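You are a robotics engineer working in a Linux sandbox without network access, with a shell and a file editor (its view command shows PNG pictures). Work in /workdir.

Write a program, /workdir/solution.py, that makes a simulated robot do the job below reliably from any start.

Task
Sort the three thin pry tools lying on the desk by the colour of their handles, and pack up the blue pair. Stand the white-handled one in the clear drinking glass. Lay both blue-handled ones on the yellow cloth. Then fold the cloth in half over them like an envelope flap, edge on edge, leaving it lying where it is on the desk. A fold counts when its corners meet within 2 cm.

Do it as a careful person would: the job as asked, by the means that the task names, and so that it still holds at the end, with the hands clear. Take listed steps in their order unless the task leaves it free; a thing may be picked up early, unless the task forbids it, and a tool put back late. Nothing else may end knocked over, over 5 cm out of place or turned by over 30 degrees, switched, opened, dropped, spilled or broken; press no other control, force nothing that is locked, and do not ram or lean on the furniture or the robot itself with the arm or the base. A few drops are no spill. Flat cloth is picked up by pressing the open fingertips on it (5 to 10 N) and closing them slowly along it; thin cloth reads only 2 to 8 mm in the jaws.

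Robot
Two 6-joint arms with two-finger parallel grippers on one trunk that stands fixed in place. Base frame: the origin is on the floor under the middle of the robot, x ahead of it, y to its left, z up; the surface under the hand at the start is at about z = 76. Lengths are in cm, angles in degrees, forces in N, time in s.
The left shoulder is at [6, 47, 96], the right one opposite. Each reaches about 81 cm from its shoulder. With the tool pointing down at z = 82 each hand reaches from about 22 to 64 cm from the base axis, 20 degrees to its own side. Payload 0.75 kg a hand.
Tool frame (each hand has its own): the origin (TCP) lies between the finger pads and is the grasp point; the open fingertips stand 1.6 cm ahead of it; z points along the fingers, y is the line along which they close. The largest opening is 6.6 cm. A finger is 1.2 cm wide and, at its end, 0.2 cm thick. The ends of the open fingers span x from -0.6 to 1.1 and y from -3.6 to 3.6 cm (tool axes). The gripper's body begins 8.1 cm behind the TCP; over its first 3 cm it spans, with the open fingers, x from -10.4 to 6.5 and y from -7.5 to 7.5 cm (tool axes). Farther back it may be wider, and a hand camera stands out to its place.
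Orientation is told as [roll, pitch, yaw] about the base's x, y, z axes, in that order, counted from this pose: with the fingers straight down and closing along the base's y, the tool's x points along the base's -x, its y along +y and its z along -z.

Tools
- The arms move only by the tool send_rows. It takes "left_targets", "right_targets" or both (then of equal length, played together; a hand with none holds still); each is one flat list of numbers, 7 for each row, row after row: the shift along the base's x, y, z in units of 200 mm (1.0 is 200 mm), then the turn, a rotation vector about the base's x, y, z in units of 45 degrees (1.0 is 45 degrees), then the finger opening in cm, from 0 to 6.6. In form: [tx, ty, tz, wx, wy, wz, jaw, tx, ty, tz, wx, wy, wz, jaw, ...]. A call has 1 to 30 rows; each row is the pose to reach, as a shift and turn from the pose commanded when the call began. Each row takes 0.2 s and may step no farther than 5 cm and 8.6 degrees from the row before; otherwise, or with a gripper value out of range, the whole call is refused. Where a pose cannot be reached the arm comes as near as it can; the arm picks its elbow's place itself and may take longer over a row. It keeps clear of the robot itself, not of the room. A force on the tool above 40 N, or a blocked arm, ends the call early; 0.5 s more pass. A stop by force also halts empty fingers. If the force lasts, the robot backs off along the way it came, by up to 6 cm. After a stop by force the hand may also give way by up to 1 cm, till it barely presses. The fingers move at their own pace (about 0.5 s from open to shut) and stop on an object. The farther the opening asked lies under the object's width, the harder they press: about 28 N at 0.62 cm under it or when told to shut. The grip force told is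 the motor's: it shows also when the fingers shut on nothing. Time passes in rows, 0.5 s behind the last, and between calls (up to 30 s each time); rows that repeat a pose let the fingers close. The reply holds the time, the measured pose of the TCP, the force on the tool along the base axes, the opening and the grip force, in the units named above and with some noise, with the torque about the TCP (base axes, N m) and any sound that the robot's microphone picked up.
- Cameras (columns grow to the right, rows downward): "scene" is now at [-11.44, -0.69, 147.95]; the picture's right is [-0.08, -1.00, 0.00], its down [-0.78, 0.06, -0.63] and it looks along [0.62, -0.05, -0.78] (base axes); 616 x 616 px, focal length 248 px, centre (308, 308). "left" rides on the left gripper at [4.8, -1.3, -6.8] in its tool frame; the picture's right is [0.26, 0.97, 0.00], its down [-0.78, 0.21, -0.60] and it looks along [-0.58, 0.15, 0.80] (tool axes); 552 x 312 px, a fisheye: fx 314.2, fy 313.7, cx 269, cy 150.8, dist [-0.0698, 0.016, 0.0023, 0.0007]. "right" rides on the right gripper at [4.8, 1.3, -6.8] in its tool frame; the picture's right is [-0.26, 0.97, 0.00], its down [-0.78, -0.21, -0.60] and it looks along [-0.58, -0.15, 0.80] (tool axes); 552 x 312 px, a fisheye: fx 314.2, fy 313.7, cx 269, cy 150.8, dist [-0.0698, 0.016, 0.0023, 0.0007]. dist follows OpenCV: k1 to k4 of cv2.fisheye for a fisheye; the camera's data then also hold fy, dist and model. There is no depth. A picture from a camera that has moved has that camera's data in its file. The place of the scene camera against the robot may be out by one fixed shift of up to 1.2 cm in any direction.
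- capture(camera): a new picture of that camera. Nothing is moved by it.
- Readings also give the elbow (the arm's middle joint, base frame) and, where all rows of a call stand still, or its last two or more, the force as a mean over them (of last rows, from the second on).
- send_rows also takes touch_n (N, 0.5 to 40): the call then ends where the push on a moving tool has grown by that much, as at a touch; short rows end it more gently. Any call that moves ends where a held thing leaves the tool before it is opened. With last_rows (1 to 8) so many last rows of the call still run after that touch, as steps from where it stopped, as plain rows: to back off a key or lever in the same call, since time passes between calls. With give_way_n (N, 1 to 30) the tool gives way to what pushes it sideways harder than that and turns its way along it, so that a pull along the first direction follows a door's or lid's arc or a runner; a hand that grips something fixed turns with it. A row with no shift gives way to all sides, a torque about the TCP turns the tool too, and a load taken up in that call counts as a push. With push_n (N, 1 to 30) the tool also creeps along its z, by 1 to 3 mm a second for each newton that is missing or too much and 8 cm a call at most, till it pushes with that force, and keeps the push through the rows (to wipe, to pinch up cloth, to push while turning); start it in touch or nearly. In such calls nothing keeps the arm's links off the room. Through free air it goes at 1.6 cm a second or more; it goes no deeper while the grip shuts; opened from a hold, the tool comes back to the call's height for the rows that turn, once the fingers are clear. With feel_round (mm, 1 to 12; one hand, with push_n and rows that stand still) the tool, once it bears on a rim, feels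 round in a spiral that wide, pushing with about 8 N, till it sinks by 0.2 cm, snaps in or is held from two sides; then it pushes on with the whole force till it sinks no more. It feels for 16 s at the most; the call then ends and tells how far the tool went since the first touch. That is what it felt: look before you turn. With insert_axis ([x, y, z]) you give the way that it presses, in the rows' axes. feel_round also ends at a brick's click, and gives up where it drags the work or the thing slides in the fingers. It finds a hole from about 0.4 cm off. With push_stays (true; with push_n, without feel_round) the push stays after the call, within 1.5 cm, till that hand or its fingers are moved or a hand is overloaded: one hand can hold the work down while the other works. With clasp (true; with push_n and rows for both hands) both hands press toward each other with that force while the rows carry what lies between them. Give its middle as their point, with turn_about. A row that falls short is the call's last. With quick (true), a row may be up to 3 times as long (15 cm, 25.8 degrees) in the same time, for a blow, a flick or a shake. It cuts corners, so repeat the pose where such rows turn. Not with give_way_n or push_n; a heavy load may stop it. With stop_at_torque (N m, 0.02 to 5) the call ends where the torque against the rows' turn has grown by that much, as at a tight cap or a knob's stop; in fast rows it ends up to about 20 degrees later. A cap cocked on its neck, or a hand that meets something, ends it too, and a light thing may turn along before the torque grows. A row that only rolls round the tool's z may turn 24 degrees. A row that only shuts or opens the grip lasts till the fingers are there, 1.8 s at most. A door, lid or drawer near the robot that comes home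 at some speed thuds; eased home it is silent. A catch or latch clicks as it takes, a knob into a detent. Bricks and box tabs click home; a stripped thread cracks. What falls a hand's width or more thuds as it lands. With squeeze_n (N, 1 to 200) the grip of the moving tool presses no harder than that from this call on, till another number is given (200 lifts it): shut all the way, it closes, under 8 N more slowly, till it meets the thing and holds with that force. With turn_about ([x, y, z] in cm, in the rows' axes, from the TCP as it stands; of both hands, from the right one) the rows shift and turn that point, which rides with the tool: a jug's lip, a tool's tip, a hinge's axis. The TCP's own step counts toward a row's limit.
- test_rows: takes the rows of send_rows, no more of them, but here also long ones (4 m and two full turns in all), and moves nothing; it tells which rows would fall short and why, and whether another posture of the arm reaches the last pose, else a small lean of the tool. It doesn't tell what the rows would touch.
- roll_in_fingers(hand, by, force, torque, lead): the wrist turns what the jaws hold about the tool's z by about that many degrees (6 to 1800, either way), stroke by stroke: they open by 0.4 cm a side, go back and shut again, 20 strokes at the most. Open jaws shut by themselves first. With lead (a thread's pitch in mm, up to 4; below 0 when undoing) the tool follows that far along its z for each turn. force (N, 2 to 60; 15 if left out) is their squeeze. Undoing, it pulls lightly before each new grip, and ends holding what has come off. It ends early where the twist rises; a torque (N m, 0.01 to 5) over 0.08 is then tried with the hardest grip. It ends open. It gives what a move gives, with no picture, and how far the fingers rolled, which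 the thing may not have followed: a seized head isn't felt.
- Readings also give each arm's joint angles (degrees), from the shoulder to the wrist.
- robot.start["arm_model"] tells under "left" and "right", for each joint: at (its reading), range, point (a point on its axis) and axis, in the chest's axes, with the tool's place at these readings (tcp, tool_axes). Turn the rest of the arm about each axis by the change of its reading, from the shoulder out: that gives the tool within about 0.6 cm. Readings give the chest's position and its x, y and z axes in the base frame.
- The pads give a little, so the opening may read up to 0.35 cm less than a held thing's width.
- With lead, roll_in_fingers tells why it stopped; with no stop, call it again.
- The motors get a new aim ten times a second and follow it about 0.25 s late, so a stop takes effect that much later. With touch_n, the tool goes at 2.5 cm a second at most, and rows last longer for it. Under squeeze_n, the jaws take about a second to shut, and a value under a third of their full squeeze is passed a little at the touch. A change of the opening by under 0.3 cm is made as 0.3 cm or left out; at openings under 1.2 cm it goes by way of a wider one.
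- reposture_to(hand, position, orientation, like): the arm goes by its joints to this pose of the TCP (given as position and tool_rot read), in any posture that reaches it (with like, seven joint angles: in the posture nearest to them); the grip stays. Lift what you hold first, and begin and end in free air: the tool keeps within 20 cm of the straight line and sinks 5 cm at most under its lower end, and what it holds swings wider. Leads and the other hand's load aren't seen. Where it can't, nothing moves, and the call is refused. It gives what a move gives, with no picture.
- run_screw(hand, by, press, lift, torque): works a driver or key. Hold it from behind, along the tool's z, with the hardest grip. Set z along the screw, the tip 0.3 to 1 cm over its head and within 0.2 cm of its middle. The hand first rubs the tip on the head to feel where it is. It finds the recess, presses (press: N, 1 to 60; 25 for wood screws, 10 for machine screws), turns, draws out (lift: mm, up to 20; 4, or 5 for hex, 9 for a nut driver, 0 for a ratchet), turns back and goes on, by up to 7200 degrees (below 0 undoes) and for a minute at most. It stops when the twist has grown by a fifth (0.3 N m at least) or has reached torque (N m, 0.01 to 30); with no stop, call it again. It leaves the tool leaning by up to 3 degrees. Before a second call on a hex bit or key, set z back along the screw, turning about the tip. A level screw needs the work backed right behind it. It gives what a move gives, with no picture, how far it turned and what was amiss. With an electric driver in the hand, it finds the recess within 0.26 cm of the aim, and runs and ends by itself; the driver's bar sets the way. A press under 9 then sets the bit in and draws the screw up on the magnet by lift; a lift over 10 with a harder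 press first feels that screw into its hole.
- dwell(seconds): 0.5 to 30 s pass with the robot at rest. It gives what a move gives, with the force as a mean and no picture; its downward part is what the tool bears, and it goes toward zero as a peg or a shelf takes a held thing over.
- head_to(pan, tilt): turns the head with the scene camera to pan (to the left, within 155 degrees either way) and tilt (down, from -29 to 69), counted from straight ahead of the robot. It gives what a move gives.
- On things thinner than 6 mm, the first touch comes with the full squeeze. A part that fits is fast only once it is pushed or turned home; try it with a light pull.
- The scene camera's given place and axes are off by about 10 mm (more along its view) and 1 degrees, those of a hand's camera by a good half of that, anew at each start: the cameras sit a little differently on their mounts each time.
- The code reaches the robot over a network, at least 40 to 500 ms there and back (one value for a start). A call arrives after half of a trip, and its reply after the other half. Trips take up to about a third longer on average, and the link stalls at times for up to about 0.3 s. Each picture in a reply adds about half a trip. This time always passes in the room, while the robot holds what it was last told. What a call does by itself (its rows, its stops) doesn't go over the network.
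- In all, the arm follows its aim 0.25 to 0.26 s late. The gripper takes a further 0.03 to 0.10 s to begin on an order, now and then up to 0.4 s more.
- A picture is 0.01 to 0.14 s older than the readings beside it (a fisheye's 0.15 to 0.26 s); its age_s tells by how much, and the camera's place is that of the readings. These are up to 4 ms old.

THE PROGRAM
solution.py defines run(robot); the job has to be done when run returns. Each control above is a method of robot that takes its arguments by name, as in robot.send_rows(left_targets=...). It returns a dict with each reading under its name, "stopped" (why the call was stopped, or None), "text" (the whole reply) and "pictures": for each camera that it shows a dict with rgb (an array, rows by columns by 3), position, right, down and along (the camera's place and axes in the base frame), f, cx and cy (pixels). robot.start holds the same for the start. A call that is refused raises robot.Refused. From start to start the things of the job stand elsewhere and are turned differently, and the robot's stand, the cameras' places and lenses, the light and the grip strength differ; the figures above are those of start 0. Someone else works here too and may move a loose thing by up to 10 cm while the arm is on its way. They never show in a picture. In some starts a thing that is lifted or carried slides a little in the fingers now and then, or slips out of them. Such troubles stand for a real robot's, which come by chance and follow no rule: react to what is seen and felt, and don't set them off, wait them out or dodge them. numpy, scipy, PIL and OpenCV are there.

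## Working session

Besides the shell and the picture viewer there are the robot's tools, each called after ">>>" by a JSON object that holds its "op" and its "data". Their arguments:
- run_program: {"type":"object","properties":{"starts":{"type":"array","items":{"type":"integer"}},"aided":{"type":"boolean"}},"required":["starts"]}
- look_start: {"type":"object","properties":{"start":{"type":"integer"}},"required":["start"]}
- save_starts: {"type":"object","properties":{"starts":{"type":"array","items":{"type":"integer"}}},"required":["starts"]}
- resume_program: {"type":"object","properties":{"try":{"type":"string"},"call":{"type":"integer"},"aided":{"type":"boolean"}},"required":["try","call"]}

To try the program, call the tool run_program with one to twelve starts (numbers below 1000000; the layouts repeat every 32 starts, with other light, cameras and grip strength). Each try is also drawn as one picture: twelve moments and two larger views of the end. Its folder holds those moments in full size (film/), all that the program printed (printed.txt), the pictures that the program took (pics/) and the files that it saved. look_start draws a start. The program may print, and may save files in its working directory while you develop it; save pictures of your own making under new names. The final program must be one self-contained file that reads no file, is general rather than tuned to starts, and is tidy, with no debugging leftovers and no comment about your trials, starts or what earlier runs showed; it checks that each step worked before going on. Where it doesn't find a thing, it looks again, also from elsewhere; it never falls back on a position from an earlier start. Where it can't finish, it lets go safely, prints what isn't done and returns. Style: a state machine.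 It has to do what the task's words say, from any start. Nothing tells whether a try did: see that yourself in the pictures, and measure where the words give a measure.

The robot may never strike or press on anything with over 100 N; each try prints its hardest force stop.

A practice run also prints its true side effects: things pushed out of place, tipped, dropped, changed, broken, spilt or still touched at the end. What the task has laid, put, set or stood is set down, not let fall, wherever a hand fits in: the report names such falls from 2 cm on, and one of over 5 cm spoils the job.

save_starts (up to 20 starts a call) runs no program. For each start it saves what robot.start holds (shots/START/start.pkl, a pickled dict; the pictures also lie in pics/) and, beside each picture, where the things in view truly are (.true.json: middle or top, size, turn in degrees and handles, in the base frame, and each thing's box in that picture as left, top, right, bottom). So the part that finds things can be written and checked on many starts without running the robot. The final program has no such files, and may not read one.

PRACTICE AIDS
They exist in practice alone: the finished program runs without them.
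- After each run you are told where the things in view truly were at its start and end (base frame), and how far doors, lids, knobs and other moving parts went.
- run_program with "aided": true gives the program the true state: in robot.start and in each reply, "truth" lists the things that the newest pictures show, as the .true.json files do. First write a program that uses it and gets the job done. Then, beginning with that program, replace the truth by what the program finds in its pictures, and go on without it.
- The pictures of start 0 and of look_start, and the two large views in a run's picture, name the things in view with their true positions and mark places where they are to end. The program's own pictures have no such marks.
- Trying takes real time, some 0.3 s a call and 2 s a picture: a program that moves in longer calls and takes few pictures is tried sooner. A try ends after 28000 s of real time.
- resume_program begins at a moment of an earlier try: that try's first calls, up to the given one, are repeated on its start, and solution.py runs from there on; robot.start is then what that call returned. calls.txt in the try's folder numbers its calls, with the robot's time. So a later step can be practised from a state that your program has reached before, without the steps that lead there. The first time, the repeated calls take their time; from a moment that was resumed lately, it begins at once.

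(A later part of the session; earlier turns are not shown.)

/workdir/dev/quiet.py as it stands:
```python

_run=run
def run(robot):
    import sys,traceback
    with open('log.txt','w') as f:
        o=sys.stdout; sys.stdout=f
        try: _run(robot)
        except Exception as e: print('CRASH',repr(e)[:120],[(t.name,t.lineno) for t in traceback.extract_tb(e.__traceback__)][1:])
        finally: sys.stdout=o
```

```bash
cd /workdir && ls && ls dev && wc -l dev/*.py && cat dev/mk2.sh && cat dev/t.py
```

```text
__pycache__
dev
pics
runs
shots
solution.py
start0
a.png
c1.py
c2.py
c3.py
c4.py
c5.py
c6.py
cam.py
caps.py
d.py
ds.py
e1.py
e10.py
e11.py
e12.py
e13.py
e14.py
e15.py
e2.py
e3.py
e4.py
e5.py
e6.py
e7.py
e8.py
e9.py
f0.py
f1.py
f2.py
g1.py
g2.py
h.py
lg.sh
lib0.py
lib1.py
m.py
m0.png
m1.png
m2.png
mk.sh
mk2.sh
mont.py
mont2.py
p.py
pl.py
quiet.py
solution_029.py
summ.py
t.py
t1.py
t2.py
t3.py
t4.py
t5.py
t6.py
t7.py
t8.py
t9.py
tick
tr.py
v0.py
v1.py
v2.py
white.json
    21 dev/c1.py
     9 dev/c2.py
    12 dev/c3.py
     8 dev/c4.py
    21 dev/c5.py
    10 dev/c6.py
    24 dev/cam.py
    13 dev/caps.py
    57 dev/d.py
    23 dev/ds.py
    29 dev/e1.py
    35 dev/e10.py
    28 dev/e11.py
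    28 dev/e12.py
    29 dev/e13.py
    14 dev/e14.py
    13 dev/e15.py
    17 dev/e2.py
    17 dev/e3.py
    28 dev/e4.py
    21 dev/e5.py
     7 dev/e6.py
    29 dev/e7.py
    33 dev/e8.py
    33 dev/e9.py
    43 dev/f0.py
     3 dev/f1.py
    25 dev/f2.py
   103 dev/g1.py
    91 dev/g2.py
    31 dev/h.py
    49 dev/lib0.py
   107 dev/lib1.py
   272 dev/m.py
    14 dev/mont.py
    15 dev/mont2.py
     1 dev/p.py
    13 dev/pl.py
     9 dev/quiet.py
  1156 dev/solution_029.py
    21 dev/summ.py
   523 dev/t.py
    18 dev/t1.py
    44 dev/t2.py
    12 dev/t3.py
     8 dev/t4.py
    10 dev/t5.py
    12 dev/t6.py
     9 dev/t7.py
     8 dev/t8.py
    11 dev/t9.py
    14 dev/tr.py
    97 dev/v0.py
   181 dev/v1.py
    58 dev/v2.py
  3517 total
#!/bin/bash
cd /workdir; rm -rf dev/tick; mkdir -m 777 dev/tick; cd dev; cat m.py v0.py v1.py v2.py $(for n in "$@"; do echo $n.py; done) quiet.py > ../solution.py; python3 -m py_compile ../solution.py


# ---------------------------------------------------------------- the job

DESK = 76.0
CLOTH_TOP = DESK + 0.4
LOW, CLEAR, HIGH = DESK + 6.0, DESK + 17.0, DESK + 24.0     # heights to travel at
GRIP_FROM_BUTT = {"white": 2.7, "blue": 4.2}
PACKING_DEPTHS = (9.5, 6.5)                                 # of the blue tools, from the cloth's near edge
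PINCH_JAW, PINCH_GAP, PINCH_FORCE = 3.5, 0.7, 7.0           # the outer finger starts just beyond the tip
PAD_OFFSET = 0.25                                           # of the finger pads from the TCP
LEFT, RIGHT = 1, -1
SEARCH = ((2, 4), (2, 14), (12, 4), (2, -6), (-4, 4), (12, 16), (12, -10), (0, 24), (2, -20), (20, 4))
FOLD = {2: dict(peak=12.0, lift=1.5, short=1.2, inside=1.55, out=33.0, low=2.3, bow=0.0),
        1: dict(peak=11.0, lift=1.0, short=2.0, inside=1.6, out=33.0, low=2.3, bow=0.3),
        0: dict(peak=11.0, lift=1.5, short=1.0, inside=1.3, out=38.0, low=2.3, bow=0.0)}


class Cloth:
    """The spread cloth. Its near edge stays; its far edge is folded over onto that."""

    def __init__(self, corners):
        edges = np.roll(corners, 1, axis=0) - corners
        self.size = np.linalg.norm(edges, axis=1).mean()
        self.middle = corners.mean(axis=0)
        self.ahead = bearing(self.middle - min(corners + edges / 2, key=length))

    def vector(self, far, left):
        return far * heading(self.ahead) + left * heading(self.ahead + 90.0)

    def point(self, depth, left):
        return self.middle + self.vector(depth - self.size / 2, left)

    def place(self, point):
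        """A point's depth behind the near edge and its distance to the left of the middle."""
        offset = point - self.point(0.0, 0.0)
        return offset @ heading(self.ahead), offset @ heading(self.ahead + 90.0)

    def near_corner(self, side):
        return self.point(0.0, side * self.size / 2)

    def far_corner(self, side):
        return self.point(self.size, side * self.size / 2)

    def will_cover(self, tool):
        ends = [self.place(tool.point(along)) for along in (0.0, TOOL_LENGTH)]
        return all(1.5 < depth < self.size / 2 - 1.5 and abs(left) < self.size / 2 - 1.0 for depth, left in ends)


class Grip:
    """A hand's hold on a far corner of the cloth."""

    def __init__(self, side, corner, diagonal):
        self.side, self.corner, self.diagonal = side, corner, diagonal
        self.target = None      # the near corner that it goes to
        self.yaw_ahead = None   # the hand's yaw with the outer finger on the far side
        self.askew = 0.0        # between the jaws and the corner's diagonal


class Job:
    """A state machine: each state is a method that returns the next one."""

    def __init__(self, robot):
        self.robot = robot
        self.rig = Rig(robot)
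        self.todo = ["stand the white tool in the glass", "lay both blue tools on the cloth", "fold the cloth"]
        self.arm = None             # the arm that handles the tools
        self.cloth = None
        self.scene_shift = np.zeros(3)
        self.tool_spot = None       # where the tools lay at first
        self.last_seen = {}         # where a tool of each colour was last seen or held
        self.picked_at = None
        self.glass = None
        self.leans_toward = None
        self.packed = []
        self.landed = []            # the sides whose far corner has been folded over
        self.grips = {}             # by arm
        self.after_setback = {self.stand_white: self.pick_white, self.lay_blue: self.pick_blue,
                              self.check_white: self.pick_white, self.pinch_corners: self.check_cloth,
                              self.carry_flap: self.check_cloth, self.land_flap: self.check_cloth,
                              self.release_flap: self.check_cloth}

    def run(self):
        state, setbacks = self.look_round, {}
        while state:
            try:
                state = state()
            except (Setback, self.robot.Refused) as trouble:
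                print(f"{state.__name__}: {trouble}")
                setbacks[state] = setbacks.get(state, 0) + 1
                state = self.recover(state) if setbacks[state] < 6 else None
        self.finish()

    # ------------------------------------------------------------ states

    def look_round(self):
        """Finds the cloth, checks the hand cameras over it and chooses the arm for the tools."""
        self.park()
        scene = self.see_cloth()
        blue = [tool.middle for tool in blue_tools(scene, self.cloth.middle, 45.0, DESK, 0.15)]
        blue.sort(key=lambda middle: length(middle - self.cloth.middle))
        self.tool_spot = blue[0] if blue else self.cloth.point(7.0, self.cloth.size / 2 + 8.0)
        self.arm = min(self.rig.arms, key=lambda arm: length(self.tool_spot - arm.shoulder[XY]))
        for arm in sorted(self.rig.arms, key=lambda arm: arm is self.arm):
            self.check_camera(arm)
            if arm is not self.arm:
                self.park()
        self.align_scene_camera()
        return self.find_glass

    def find_glass(self):
        for view, point in self.views_round():
            glass, share = find_glass(view, point + self.cloth.vector(8.0, 0.0), 16.0, DESK)
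            if share > 0.45 and self.cloth.place(glass)[0] < self.cloth.size and self.see_glass(glass, 24.0, 26.0):
                return self.stand_white if self.arm.holding else self.pick_white
        raise Setback("the glass is not to be seen")

    def pick_white(self):
        self.pick("white")
        return self.stand_white

    def stand_white(self):
        """Tips the hand until the tool hangs blade down, and sets it on the bottom of the glass."""
        arm, rig = self.arm, self.rig
        if not self.see_glass(self.glass, 20.0, 18.0):
            return self.find_glass
        standing, path = self.way_into_glass()
        rig.play({arm: path})
        rig.steer({arm: standing[XYZ] + [0.0, 0.0, GLASS_HEIGHT + 0.5]}, 1.0, 0.3)
        rig.steer({arm: standing[XYZ]}, 0.8)
        self.expect_held()
        rig.grip([arm], [1.3, 1.6, 2.0, 2.5, 3.5, 3.5])
        rig.shift(arm, [0.0, 0.0, 3.0] - 4.0 * axes_of(arm.aim)[:, 2], 1.5)
        rig.move(arm, arm.drawn_in(changed(arm.aim, z=HIGH, lean=arm.aim[LEAN] / 2, jaw=OPEN)))
        return self.check_white

    def check_white(self):
        for distance in (24.0, 19.0, 29.0):
            view = self.see_glass(self.glass, distance, 24.0)
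            if view and bar_across_rim(view, self.glass, self.leans_toward, DESK) > 0.75:
                self.todo.pop(0)
                return self.pick_blue
        raise Setback("the white tool is not to be seen in the glass")

    def pick_blue(self):
        self.pick("blue")
        return self.lay_blue

    def lay_blue(self):
        """Sets the tool down along the near edge, on the half of the cloth that stays."""
        arm, rig, cloth = self.arm, self.rig, self.cloth
        taken = [cloth.place(tool.middle)[0] for tool in self.packed]
        depth = max(PACKING_DEPTHS, key=lambda depth: min((abs(depth - other) for other in taken), default=depth))
        side = np.sign(cloth.place(arm.shoulder[XY])[1])
        for left in side * np.arange(2.5, 10.0, 0.5):
            laid = pose(cloth.point(depth, left), self.picked_at[Z] + 0.7, cloth.ahead - 90.0 * side, jaw=0.0)
            if arm.stretch(laid) < REACH - 1.0:
                break
        path = rig.route(arm, changed(laid, z=LOW), LOW)
        if any(length(q[XY] + along * heading(q[YAW]) - self.glass) < GLASS_RADIUS + 2.0
               for q in path for along in (0.0, 5.0, 9.5)):
            path = rig.route(arm, changed(laid, z=LOW), CLEAR)
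        rig.play({arm: path})
        below = Plan(rig.look(arm), laid[XY], 3.5, CLOTH_TOP, 0.1)
        if yellow(below.rgb[below.seen & ~finger(below.rgb) & (blueness(below.rgb) < 0.1)]).mean() < 0.5:
            self.park()
            self.see_cloth()
            raise Setback("the cloth is not under the tool")
        rig.steer({arm: laid[XYZ] + [0.0, 0.0, 1.2]}, 1.0, 0.3)
        rig.steer({arm: laid[XYZ]}, 0.4)
        self.expect_held()
        rig.grip([arm], [1.3, 1.6, 2.0, 2.0])
        rig.shift(arm, (0.0, 0.0, 6.0), 1.5)
        return self.check_blue

    def check_blue(self):
        arm, cloth = self.arm, self.cloth
        spot = arm.at[XY] + 2.0 * heading(arm.aim[YAW])
        view = self.rig.look_from(arm, arm.viewpoint(np.r_[spot, CLOTH_TOP], 24.0, arm.aim[YAW], 28.0), LOW)
        tools = blue_tools(view, spot, 16.0, CLOTH_TOP, 0.1)
        self.packed = [tool for tool in tools if cloth.will_cover(tool)]
        if len(self.packed) < 2:
            return self.pick_blue
        self.todo.pop(0)
        return self.check_cloth

    def check_cloth(self):
        """Sees how far the fold has got and chooses the corners to take: both, where both arms reach."""
        left, right = self.rig.arms
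        self.park()
        scene = self.see_scene()
        self.grips = {}
        corners = find_cloth(scene, DESK)
        if corners is not None and is_square(corners):
            self.cloth, self.landed = Cloth(corners), []
        cloth = self.cloth
        tip = farthest_cloth(scene, cloth.point(cloth.size / 4, 0.0), cloth.ahead, DESK)
        if tip is None:
            self.see_cloth()
            return self.check_cloth
        depth, aside = cloth.place(tip)
        nearer = min(left, right, key=lambda arm: length(cloth.middle - arm.shoulder[XY]))
        if depth < (0.64 if len(self.landed) == 2 else 0.56) * cloth.size:
            self.todo.pop(0)
            return None
        if corners is not None and is_square(corners):
            self.grips = {arm: Grip(side, cloth.far_corner(side), cloth.ahead + 45.0 * side)
                          for arm, side in ((left, LEFT), (right, RIGHT))}
            if any(self.pinch_pose(arm, grip) is None for arm, grip in self.grips.items()):
                self.grips = {nearer: self.grips[nearer]}
        elif len(self.landed) < 2:
            side = -self.landed[0] if self.landed else np.sign(aside)
            self.grips = {nearer: Grip(side, tip, cloth.ahead)}
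        else:
            return None
        return self.pinch_corners

    def pinch_corners(self):
        for arm, grip in self.grips.items():
            self.pinch(arm, grip)
        return self.carry_flap

    def carry_flap(self):
        """Carries the held corners over in an arch, turning the hands so that the cloth hangs untwisted."""
        cloth = self.cloth
        p = FOLD[len(self.grips) - len(self.landed)]
        self.rig.steer({arm: np.r_[arm.at[XY] + cloth.vector(-0.8, 0.0), DESK + 3.5]
                        for arm in self.grips if arm.at[Z] < DESK + 2.0}, 1.0, 0.9)
        arches = {}
        for arm, grip in self.grips.items():
            grip.target = cloth.near_corner(grip.side)
            end = pose(self.over_target(grip, 8.0), DESK + 8.0 + p["lift"],
                       grip.yaw_ahead - grip.side * p["out"] - grip.askew, cloth.vector(p.get('lean',3.0), 0.0))
            while arm.stretch(end) > REACH - 1.0 and length(end[LEAN]) < 30.0:
                end[LEAN] += heading(bearing(end[XY] - arm.shoulder[XY]))
            top = min(DESK + p["peak"] + 1.0, end[Z] + length(end[XY] - arm.at[XY]) / 2)
            arches[arm] = arch(arm.at, end, top)
        self.rig.play(arches)
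        return self.land_flap

    def over_target(self, grip, before):
        p = FOLD[len(self.grips) - len(self.landed)]
        short, inside = [p["short"], p["inside"]] + 2.0 * (heading(45.0 + grip.side * grip.askew) - heading(45.0))
        before = max(before - short, 0.0)
        return (grip.target + self.cloth.vector(short, -grip.side * (inside + p["bow"] * before))
                + before * heading(bearing(grip.corner - grip.target)))

    def land_flap(self):
        """Draws the held corners down to the near corners, watching where those lie."""
        rig, cloth, grips = self.rig, self.cloth, self.grips
        p = FOLD[len(grips) - len(self.landed)]
        seen = set()
        for before, height in ((5.0, 5.0 + p["lift"]), (p["short"] + 0.8, p["low"] + 0.1 + 0.6 * p["lift"]), (0.0, p["low"])):
            for arm, grip in grips.items():
                found = cloth_corner(rig.look(arm), grip.target, cloth.ahead + 135.0 * grip.side, CLOTH_TOP, 5.0, False)
                if found and length(found[0] - grip.target) < (2.0 if arm in seen else 5.0):
                    grip.target = found[0]
                    seen.add(arm)
            rig.steer({arm: np.r_[self.over_target(grip, before), DESK + height] for arm, grip in grips.items()}, 0.7)
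        if not all(arm.holding for arm in grips):
            raise Setback("a corner slipped out of the fingers")
        return self.release_flap

    def release_flap(self):
        rig, grips = self.rig, self.grips
        rig.grip(grips, [0.6, 1.2, 1.8, 2.4, 3.0, 3.0])
        self.landed += [grip.side for grip in grips.values()]
        rig.play({arm: glide(arm.aim, arm.drawn_in(changed(arm.aim, z=arm.aim[Z] + 8.0)), 1.0) for arm in grips})
        return self.check_cloth

    # ------------------------------------------------------------ looking

    def see_scene(self):
        return View(self.robot.capture(camera="scene")["pictures"]["scene"], self.scene_shift)

    def see_cloth(self):
        """Turns the head to the spread cloth and notes where it lies."""
        for pan in (None, 0.0, -40.0, 40.0, -80.0, 80.0):
            if pan is not None:
                self.robot.head_to(pan=pan, tilt=50.0)
            scene = self.see_scene()
            corners = find_cloth(scene, DESK)
            if corners is None:
                continue
            sight = np.r_[corners.mean(axis=0), DESK] - scene.origin
            if sight @ scene.axes[2] < 0.998 * length(sight):
                self.robot.head_to(pan=bearing(sight), tilt=bearing([length(sight[XY]), -sight[Z]]))
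                scene = self.see_scene()
                corners = find_cloth(scene, DESK)
            if corners is not None:
                self.cloth = Cloth(corners)
                return scene
        raise Setback("the cloth is not to be seen")

    def check_camera(self, arm):
        """Measures where a hand's camera sits, with the fingertips against the bright cloth."""
        yaw = bearing(self.cloth.middle - arm.shoulder[XY])
        for back, height in ((6.0, LOW + 1.0), (9.0, LOW), (4.0, LOW - 2.0)):
            hover = arm.drawn_in(pose(self.cloth.middle - back * heading(yaw), height, yaw))
            if length(hover[XY] - self.cloth.middle) < self.cloth.size / 2 - 3.0:
                shift = camera_shift(self.rig.look_from(arm, hover, CLEAR), arm)
                if shift is not None:
                    arm.camera_shift = shift
                    return

    def align_scene_camera(self):
        """Corrects the scene camera by a corner of the cloth that the hand sees from close by."""
        arm, cloth = self.arm, self.cloth
        side = np.sign(cloth.place(self.tool_spot)[1])
        corner = cloth.near_corner(side)
        view = self.rig.look_from(arm, arm.viewpoint(np.r_[corner, CLOTH_TOP], 19.0, cloth.ahead, 24.0), LOW)
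        found = cloth_corner(view, corner, cloth.ahead + 135.0 * side, CLOTH_TOP, 7.0)
        if found:
            self.scene_shift[XY] += found[0] - corner
            cloth.middle += found[0] - corner
            self.tool_spot = self.tool_spot + found[0] - corner

    def views_round(self, first=None):
        """Looks from above at a likely spot, then at the tools' place and its surroundings."""
        arm = self.arm
        spots = [self.tool_spot + self.cloth.vector(*offset) for offset in SEARCH]
        for spot in spots if first is None else [first, *spots]:
            q = arm.viewpoint(np.r_[spot, DESK], 31.0, self.cloth.ahead, 23.0, 0.0 if arm.holding else OPEN)
            if arm.stretch(q) < REACH:
                yield self.rig.look_from(arm, q, CLEAR), spot

    def see_glass(self, near, distance, off_fingers):
        """Looks down into the glass until it is where the hand looks; returns that view, or None."""
        arm = self.arm
        for _ in range(4):
            yaw = bearing(near - arm.shoulder[XY])
            rim = np.r_[near, DESK + GLASS_HEIGHT]
            q = arm.viewpoint(rim, distance, yaw, off_fingers, 0.0 if arm.holding else OPEN)
            view = self.rig.look_from(arm, q, CLEAR)
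            glass, share = find_glass(view, near, 11.0, DESK)
            if share < 0.55 or self.cloth.place(glass)[0] > self.cloth.size + 2.0:
                return None
            if length(glass - near) < 2.0:
                self.glass = glass
                return view
            near = glass
        return None

    def loose_tools(self, view, colour, near, half, least_score):
        """The tools of that colour that are not yet where they belong, the likeliest first."""
        if colour == "white":
            tools = white_tools(view, near, half, DESK)
        else:
            tools = [tool for tool in blue_tools(view, near, half, DESK, 0.1) if not self.cloth.will_cover(tool)]
            tools.sort(key=lambda tool: length(tool.middle - near))
        return [tool for tool in tools if tool.score > least_score and length(tool.middle - self.tool_spot) < 36.0
                and not behind_glass(view, tool.middle, self.glass, DESK)]

    def find_tool(self, colour):
        """Searches for a loose tool and makes sure of it from straight above, where its blade shows best."""
        arm = self.arm
        for view, spot in self.views_round(self.last_seen.pop(colour, None)):
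            for rough in self.loose_tools(view, colour, spot, 22.0, 0.45)[:2]:
                radial = bearing(rough.middle - arm.shoulder[XY])
                yaw = min(rough.yaw, rough.yaw + 180.0, key=lambda yaw: abs(wrap(yaw - radial)))
                above = self.rig.look_from(arm, arm.viewpoint(np.r_[rough.middle, DESK], 23.0, yaw, 33.0), CLEAR)
                for tool in self.loose_tools(above, colour, rough.middle, 14.0, 0.6):
                    return tool
        raise Setback(f"no {colour} tool is to be seen")

    # ------------------------------------------------------------ handling

    def park(self):
        self.rig.play({arm: self.rig.route(arm, pose(arm.shoulder[XY] + 30.0 * heading(-30.0 * np.sign(arm.shoulder[1])),
                                                     HIGH + 3.0, 0.0, jaw=0.0 if arm.holding else OPEN), HIGH)
                       for arm in self.rig.arms})

    def pick(self, colour):
        """Finds a tool, comes down on its handle while watching that it stays, and lifts it."""
        arm, rig = self.arm, self.rig
        tool = self.find_tool(colour)
        self.last_seen[colour] = tool.middle
        for height, allowed in ((4.2, 2.8), (2.0, 0.8)):
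            handle = tool.point(GRIP_FROM_BUTT[colour])
            if height > 3.0:
                rig.move(arm, arm.unwound(pose(handle, LOW, tool.yaw, jaw=4.0)), step=2.0)
            else:
                rig.move(arm, changed(arm.aim, yaw=arm.aim[YAW] + wrap(tool.yaw - arm.at[YAW])))
            rig.steer({arm: np.r_[handle, DESK + height]}, 1.0, 0.3)
            tool = next((seen for seen in self.loose_tools(rig.look(arm), colour, tool.middle, 10.0, 0.5)
                         if length(seen.middle - tool.middle) < allowed and abs(wrap(seen.yaw - tool.yaw)) < 10.0), None)
            if tool is None:
                raise Setback(f"the {colour} tool is not where it was")
        rig.grip([arm], [2.2])
        rig.press(arm, np.r_[tool.point(GRIP_FROM_BUTT[colour]), DESK], 3.5)
        self.picked_at = arm.at.copy()
        rig.ease(arm)
        rig.grip([arm], [1.7, 1.2, 0.0, 0.0, 0.0, 0.0])
        self.expect_held()
        rig.shift(arm, (0.0, 0.0, 4.0), 1.0)
        self.expect_held()
        del self.last_seen[colour]

    def expect_held(self):
        if not 0.3 < self.arm.gap < 1.0:
            raise Setback("the tool is not in the fingers")

    def way_into_glass(self):
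        """The pose in which the held tool stands in the glass, and a path to a point above that."""
        arm = self.arm
        tip = np.array([GRIP_FROM_BUTT["white"] - TOOL_LENGTH, 0.0, -TOOL_RADIUS])
        for toward in self.cloth.ahead + np.array([90.0, 75.0, 60.0, 45.0, 30.0, 15.0, 0.0, -30.0, -60.0, -90.0]):
            standing = pose((0.0, 0.0), 0.0, toward + 180.0, 68.0 * heading(toward), 0.0)
            standing[XYZ] = np.r_[self.glass - 1.2 * heading(toward), DESK + GLASS_FLOOR + 0.3] - axes_of(standing) @ tip
            standing = arm.unwound(standing)
            above = changed(standing, z=standing[Z] + GLASS_HEIGHT + 3.0)
            path = self.rig.route(arm, above, above[Z])
            if arm.stretch(standing) < REACH - 2.0 and self.rig.can_follow(arm, path + glide(above, standing)):
                self.leans_toward = toward
                return standing, path
        raise Setback("the hand cannot get to the glass")

    def pinch_pose(self, arm, grip):
        """Fingers astride a corner, about along its diagonal, in reach and clear of the glass; or None."""
        for turn in sorted(np.arange(-36.0, 37.0, 4.0), key=abs):
            outward = grip.diagonal + turn
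            yaw = min(outward + 90.0, outward - 90.0,
                      key=lambda yaw: abs(wrap(yaw - bearing(grip.corner - arm.shoulder[XY]))))
            spot = grip.corner + (PINCH_GAP - PINCH_JAW / 2) * heading(outward) + PAD_OFFSET * heading(yaw)
            poses = (pose(spot, CLOTH_TOP, yaw, lean * heading(yaw), PINCH_JAW) for lean in range(28))
            q = next((q for q in poses if arm.stretch(q) < REACH - 0.5), None)
            if q is not None and length((tcp_of(q) + axes_of(q) @ arm.eye)[XY] - self.glass) > GLASS_RADIUS + 2.3:
                return arm.unwound(q)
        return None

    def pinch(self, arm, grip):
        """Slides a far corner against the outer finger, so that its tip rises into the jaws."""
        rig = self.rig
        for distance in (21.0, 28.0):
            yaw = bearing(grip.corner - arm.shoulder[XY])
            view = rig.look_from(arm, arm.viewpoint(np.r_[grip.corner, CLOTH_TOP], distance, yaw, 24.0), CLEAR)
            found = cloth_corner(view, grip.corner, grip.diagonal, CLOTH_TOP, 7.0)
            if found:
                break
        else:
            raise Setback("a far corner of the cloth is not to be seen")
        grip.corner = found[0]
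        if abs(wrap(found[1] - grip.diagonal)) > 12.0:
            grip.diagonal = found[1]
        q = self.pinch_pose(arm, grip)
        if q is None:
            raise Setback("a far corner of the cloth is out of reach")
        offset = q[XY] - grip.corner
        rig.move(arm, *(arm.drawn_in(changed(q, z=z, jaw=2.6)) for z in (arm.aim[Z], LOW + 1.0)), step=2.0)
        for height in (3.4, 1.6):
            rig.steer({arm: np.r_[grip.corner + offset, CLOTH_TOP + height]}, 1.0, 0.25)
            found = cloth_corner(rig.look(arm), grip.corner, grip.diagonal, CLOTH_TOP, 3.5)
            if found:
                grip.corner = found[0]
            rig.steer({arm: np.r_[grip.corner + offset, CLOTH_TOP + height]}, 0.6)
        rig.grip([arm], [PINCH_JAW])
        try:
            rig.press(arm, np.r_[grip.corner + offset, CLOTH_TOP], PINCH_FORCE)
        except Setback:
            offset -= self.cloth.vector(0.0, 0.5 * grip.side)
            rig.shift(arm, (0.0, 0.0, 2.5))
            rig.steer({arm: np.r_[grip.corner + offset, CLOTH_TOP + 1.6]}, 0.6)
            rig.press(arm, np.r_[grip.corner + offset, CLOTH_TOP], PINCH_FORCE)
        rig.grip([arm], [*np.arange(PINCH_JAW - 0.4, 1.1, -0.4), 0.0, 0.0, 0.0, 0.0])
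        if not arm.holding:
            raise Setback("the fingers missed the cloth")
        outward = q[YAW] + 90.0 * np.sign(wrap(grip.diagonal - q[YAW]))
        grip.yaw_ahead = q[YAW] + wrap(self.cloth.ahead - outward)
        grip.askew = wrap(outward - grip.diagonal)

    # ------------------------------------------------------------ setbacks

    def recover(self, state):
        """Gets the hands clear after a setback and tells where to go on."""
        try:
            if state in (self.carry_flap, self.land_flap):
                empty = [arm for arm in self.grips if not arm.holding]
                if len(empty) < len(self.grips):
                    for arm in empty:
                        del self.grips[arm]
                        self.rig.grip([arm], [3.0])
                        self.rise(arm)
                    return state
            if state in (self.stand_white, self.lay_blue, self.find_glass) and self.arm.holding:
                self.rise(self.arm)
                return state
            self.let_go()
        except (Setback, self.robot.Refused) as trouble:
            print(f"recovering: {trouble}")
        return self.after_setback.get(state, state)

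    def rise(self, arm):
        if arm.at[Z] < CLEAR:
            self.rig.move(arm, arm.drawn_in(changed(arm.aim, z=arm.aim[Z] + CLEAR - arm.at[Z])), step=1.5)

    def let_go(self):
        for arm in self.rig.arms:
            if arm.aim[JAW] == 0.0:
                self.rig.grip([arm], [1.3, 2.0, 3.0, 3.0])
            self.rise(arm)

    def finish(self):
        try:
            if self.arm and self.arm.holding and not self.grips:
                self.rig.travel(self.arm, changed(self.picked_at, z=LOW, jaw=0.0), CLEAR)
                self.rig.steer({self.arm: self.picked_at[XYZ] + [0.0, 0.0, 0.4]})
            self.let_go()
            self.park()
        except (Setback, self.robot.Refused) as trouble:
            print(f"parking: {trouble}")
        print("Not done: " + "; ".join(self.todo) if self.todo else "Done.")


def arch(start, end, top, rows=34):
    """Poses from start to end along an arch whose top has the given height."""
    rise, fall = max(top - start[Z], 0.1), max(top - end[Z], 0.1)
    middle = rise ** (2 / 3) / (rise ** (2 / 3) + fall ** (2 / 3))
    return [changed(start + u * (end - start), z=top - rise * abs(u / middle - 1.0) ** 1.5, jaw=0.0)
            for u in np.linspace(0.0, 1.0, rows + 1)[1:]]


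def run(robot):
    Job(robot).run()
```

```bash
cd /workdir && cat dev/m.py
```

```text
import contextlib

import cv2
import numpy as np
from scipy import ndimage, optimize
from scipy.spatial.transform import Rotation


# ---------------------------------------------------------------- geometry

DOWN = np.diag([-1.0, 1.0, -1.0])       # tool axes with the fingers straight down
FINGERTIP = np.array([0.0, 0.0, 1.6])   # between the fingertips, in the tool frame
HAND_LENGTH = 21.6                      # from the wrist to the fingertips
REACH = 58.0                            # from the shoulder to the wrist, arm not stretched
OPEN = 6.6

# A pose is one vector: fingertips x, y, z; yaw; lean of the fingers toward x and y; jaw.
XY, XYZ, Z, YAW, LEAN, JAW = slice(0, 2), slice(0, 3), 2, 3, slice(4, 6), 6


def heading(degrees):
    return np.array([np.cos(np.radians(degrees)), np.sin(np.radians(degrees))])


def bearing(vector):
    return np.degrees(np.arctan2(vector[1], vector[0]))


def wrap(degrees):
    return (degrees + 180.0) % 360.0 - 180.0


def length(vector):
    return float(np.linalg.norm(vector))


def pose(xy, z, yaw, lean=(0.0, 0.0), jaw=OPEN):
    return np.array([xy[0], xy[1], z, yaw, lean[0], lean[1], jaw], float)


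def changed(q, xy=None, z=None, yaw=None, lean=None, jaw=None):
    q = q.copy()
    for part, value in ((XY, xy), (Z, z), (YAW, yaw), (LEAN, lean), (JAW, jaw)):
        if value is not None:
            q[part] = value
    return q


def leaning(lean):
    return Rotation.from_rotvec([lean[1], -lean[0], 0.0], degrees=True).as_matrix()


def axes_of(q):
    return leaning(q[LEAN]) @ Rotation.from_euler("z", q[YAW], degrees=True).as_matrix() @ DOWN


def tcp_of(q):
    return q[XYZ] - axes_of(q) @ FINGERTIP


def turn_between(a, b):
    return Rotation.from_matrix(axes_of(b) @ axes_of(a).T).as_rotvec(degrees=True)


def glide(a, b, step=3.0, turn=7.0):
    """Evenly spaced poses after a, up to b."""
    rows = max(length(tcp_of(b) - tcp_of(a)) / step,
               (abs(b[YAW] - a[YAW]) + length(b[LEAN] - a[LEAN])) / turn, 1.0)
    return list(np.linspace(a, b, int(np.ceil(rows)) + 1)[1:])


# ---------------------------------------------------------------- arms

class Setback(Exception):
    """A step did not work; the job goes on from a new look."""


class OutOfReach(Setback):
    """An arm stopped short of a pose."""


class Arm:
    def __init__(self, side, start):
        self.side = side
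        self.shoulder = (np.array(start["chest position"])
                         + np.array(start["chest axes"]).T @ start["arm_model"][side]["point"][1])
        self.camera_shift = np.zeros(3)
        self.aim = pose((0.0, 0.0), 0.0, 0.0)
        self.read(start)
        self.aim = changed(self.at, jaw=min(self.gap, OPEN))
        self.eye = self.axes.T @ (np.array(start["pictures"][side]["position"]) - self.tcp)

    def read(self, reply):
        side = self.side
        self.tcp = np.array(reply[side + "_position"], float)
        self.axes = Rotation.from_euler("xyz", reply[side + "_tool_rot"], degrees=True).as_matrix() @ DOWN
        self.gap = reply[side + "_finger_gap"]
        self.force = np.array(reply.get(side + "_mean force", reply[side + "_ft_force"]), float)
        fingers = self.axes[:, 2]
        lean = np.degrees(np.arccos(np.clip(-fingers[2], -1, 1))) * heading(bearing(fingers))
        yaw = bearing((leaning(lean).T @ self.axes @ DOWN)[:, 0])
        tip = self.tcp + self.axes @ FINGERTIP
        self.at = pose(tip, tip[2], self.aim[YAW] + wrap(yaw - self.aim[YAW]), lean, self.aim[JAW])

    @property
    def lag(self):
        return self.at[XYZ] - self.aim[XYZ]

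    @property
    def holding(self):
        return self.aim[JAW] == 0.0 and self.gap > 0.06

    def wrist(self, q):
        return q[XYZ] - HAND_LENGTH * axes_of(q)[:, 2]

    def stretch(self, q):
        return length(self.wrist(q) - self.shoulder)

    def drawn_in(self, q):
        """The pose, moved toward the shoulder as far as it takes to be in reach."""
        offset = self.wrist(q) - self.shoulder
        room = np.sqrt(max(REACH ** 2 - offset[Z] ** 2, 0.0))
        return changed(q, xy=q[XY] - max(length(offset[XY]) - room, 0.0) * heading(bearing(offset)))

    def twist(self, q):
        """How far the pose turns the hand from the middle of the wrist's range."""
        return wrap(q[YAW] - bearing(self.wrist(q) - self.shoulder))

    def unwound(self, q):
        """The same pose with its yaw counted the way the wrist can get there."""
        return changed(q, yaw=bearing(self.wrist(q) - self.shoulder) + self.twist(q))

    def viewpoint(self, point, distance, yaw, off_fingers=27.0, jaw=OPEN):
        """The steepest pose in reach whose camera sees the point so many degrees off the fingers' axis."""
        ray = np.array([-np.sin(np.radians(off_fingers)), -self.eye[1] / 10.0, np.cos(np.radians(off_fingers))])
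        for slant in range(16, 52, 3):
            q = pose((0.0, 0.0), 0.0, yaw, (slant - off_fingers) * heading(yaw), jaw)
            q[XYZ] = point - axes_of(q) @ (self.eye - FINGERTIP + distance * ray)
            if self.stretch(q) < REACH - 1.0:
                break
        return self.unwound(q)

    def rows(self, path):
        origin = tcp_of(self.aim)
        return [float(v) for q in path
                for v in (*(tcp_of(q) - origin) / 20.0, *turn_between(self.aim, q) / 45.0, q[JAW])]


class Rig:
    """Moves the arms and keeps track of what they were last told."""

    def __init__(self, robot):
        self.robot = robot
        self.arms = [Arm(side, robot.start) for side in ("left", "right")]

    def read(self, reply):
        for arm in self.arms:
            arm.read(reply)

    def can_follow(self, arm, path):
        picks = np.unique(np.linspace(0, len(path) - 1, 30).round().astype(int))
        try:
            reply = self.robot.test_rows(**{arm.side + "_targets": arm.rows([path[i] for i in picks])})
        except self.robot.Refused:
            return False
        return "fall short" not in reply["text"]

    def play(self, paths):
        """Plays one list of poses for each arm, all together."""
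        count = max(len(path) for path in paths.values())
        paths = {arm: path + path[-1:] * (count - len(path)) for arm, path in paths.items()}
        for first in range(0, count, 30):
            parts = {arm: path[first:first + 30] for arm, path in paths.items()}
            reply = self.robot.send_rows(**{arm.side + "_targets": arm.rows(part) for arm, part in parts.items()})
            for arm, part in parts.items():
                arm.aim = part[-1].copy()
            self.read(reply)
            shortfall = next((key for key in reply if "out of reach" in key), None)
            if reply["stopped"] or shortfall:
                for arm in parts:
                    arm.aim = arm.at.copy()
                raise Setback(reply["stopped"]) if reply["stopped"] else OutOfReach(shortfall)

    def move(self, arm, *poses, step=3.0, rest=0):
        path = [arm.aim]
        for q in poses:
            path += glide(path[-1], q, step)
        self.play({arm: path[1:] + path[-1:] * rest})

    def shift(self, arm, by, step=3.0, rest=0):
        q = arm.aim.copy()
        q[XYZ] += by
        self.move(arm, q, step=step, rest=rest)

    def route(self, arm, q, height):
        """Up to the height, across, and down to the pose."""
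        q = arm.unwound(q)
        above = [arm.drawn_in(changed(end, z=height)) if end[Z] < height else end for end in (arm.aim, q)]
        path = [arm.aim]
        for stop in (*above, q):
            if length(stop - path[-1]) > 1e-6:
                path += glide(path[-1], stop)
        return path[1:] or [q]

    def travel(self, arm, q, height):
        self.play({arm: self.route(arm, q, height)})

    def steer(self, goals, step=0.6, within=0.2):
        """Brings each arm's fingertips to its point in short moves that make up for the lag as it changes."""
        lags = {arm: arm.lag for arm in goals}
        moves = max((length(goal - arm.at[XYZ]) for arm, goal in goals.items()), default=0.0) / step + 8
        for _ in range(int(moves)):
            paths = {}
            for arm, goal in goals.items():
                error = goal - arm.at[XYZ]
                if length(error) > within and length(arm.lag - lags[arm]) < 4.5:
                    q = arm.aim.copy()
                    q[XY] += error[XY] * step / max(length(error[XY]), step)
                    q[Z] += np.clip(error[Z], -step, step)
                    paths[arm] = [q]
            if not paths:
                return
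            self.play(paths)

    def press(self, arm, spot, force):
        """Lowers the fingertips onto a spot in small steps until they bear on it."""
        top, first_force = arm.at[Z], arm.force[2]
        free_force, free_lag, least_force = first_force, arm.lag[Z], np.inf
        for _ in range(26):
            high = arm.at[Z] > spot[Z] + 0.9
            sideways = np.clip(spot[XY] - arm.at[XY], -0.2, 0.2) * high
            self.shift(arm, (*sideways, -0.25), rest=2)
            least_force = min(least_force, arm.force[2])
            if arm.at[Z] > spot[Z] + 0.9 and arm.force[2] - least_force > 10.0:
                break
            if high or top - arm.at[Z] < 0.25:
                free_force, free_lag = arm.force[2], arm.lag[Z]
            elif arm.lag[Z] - free_lag < 0.08:
                free_force, free_lag = min(arm.force[2], free_force + 1.0), arm.lag[Z]
            elif arm.force[2] - free_force > force - 1.5:
                return
            if arm.force[2] - first_force > 25.0 or arm.at[Z] < spot[Z] - 1.5:
                break
        raise Setback("no touch at the height of the desk")

    def ease(self, arm):
        """Takes the load off fingertips that bear on something."""
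        touch = arm.at[Z]
        self.shift(arm, (0.0, 0.0, 0.4), rest=2)
        for _ in range(12):
            if arm.at[Z] > touch + 0.04:
                return
            self.shift(arm, (0.0, 0.0, 0.25), rest=2)

    def grip(self, arms, jaws):
        """Goes through finger openings without moving the hands, taking up again where a call ends early."""
        for first in range(len(jaws)):
            try:
                return self.play({arm: [changed(arm.aim, jaw=jaw) for jaw in jaws[first:]] for arm in arms})
            except Setback:
                if first == len(jaws) - 1:
                    raise

    def look(self, arm):
        self.play({arm: [arm.aim]})
        return View(self.robot.capture(camera=arm.side)["pictures"][arm.side], arm.axes @ arm.camera_shift)

    def look_from(self, arm, q, height):
        """Takes a picture from the pose, or from as near to it as the arm gets."""
        with contextlib.suppress(OutOfReach):
            self.travel(arm, arm.drawn_in(q), height)
        return self.look(arm)
```

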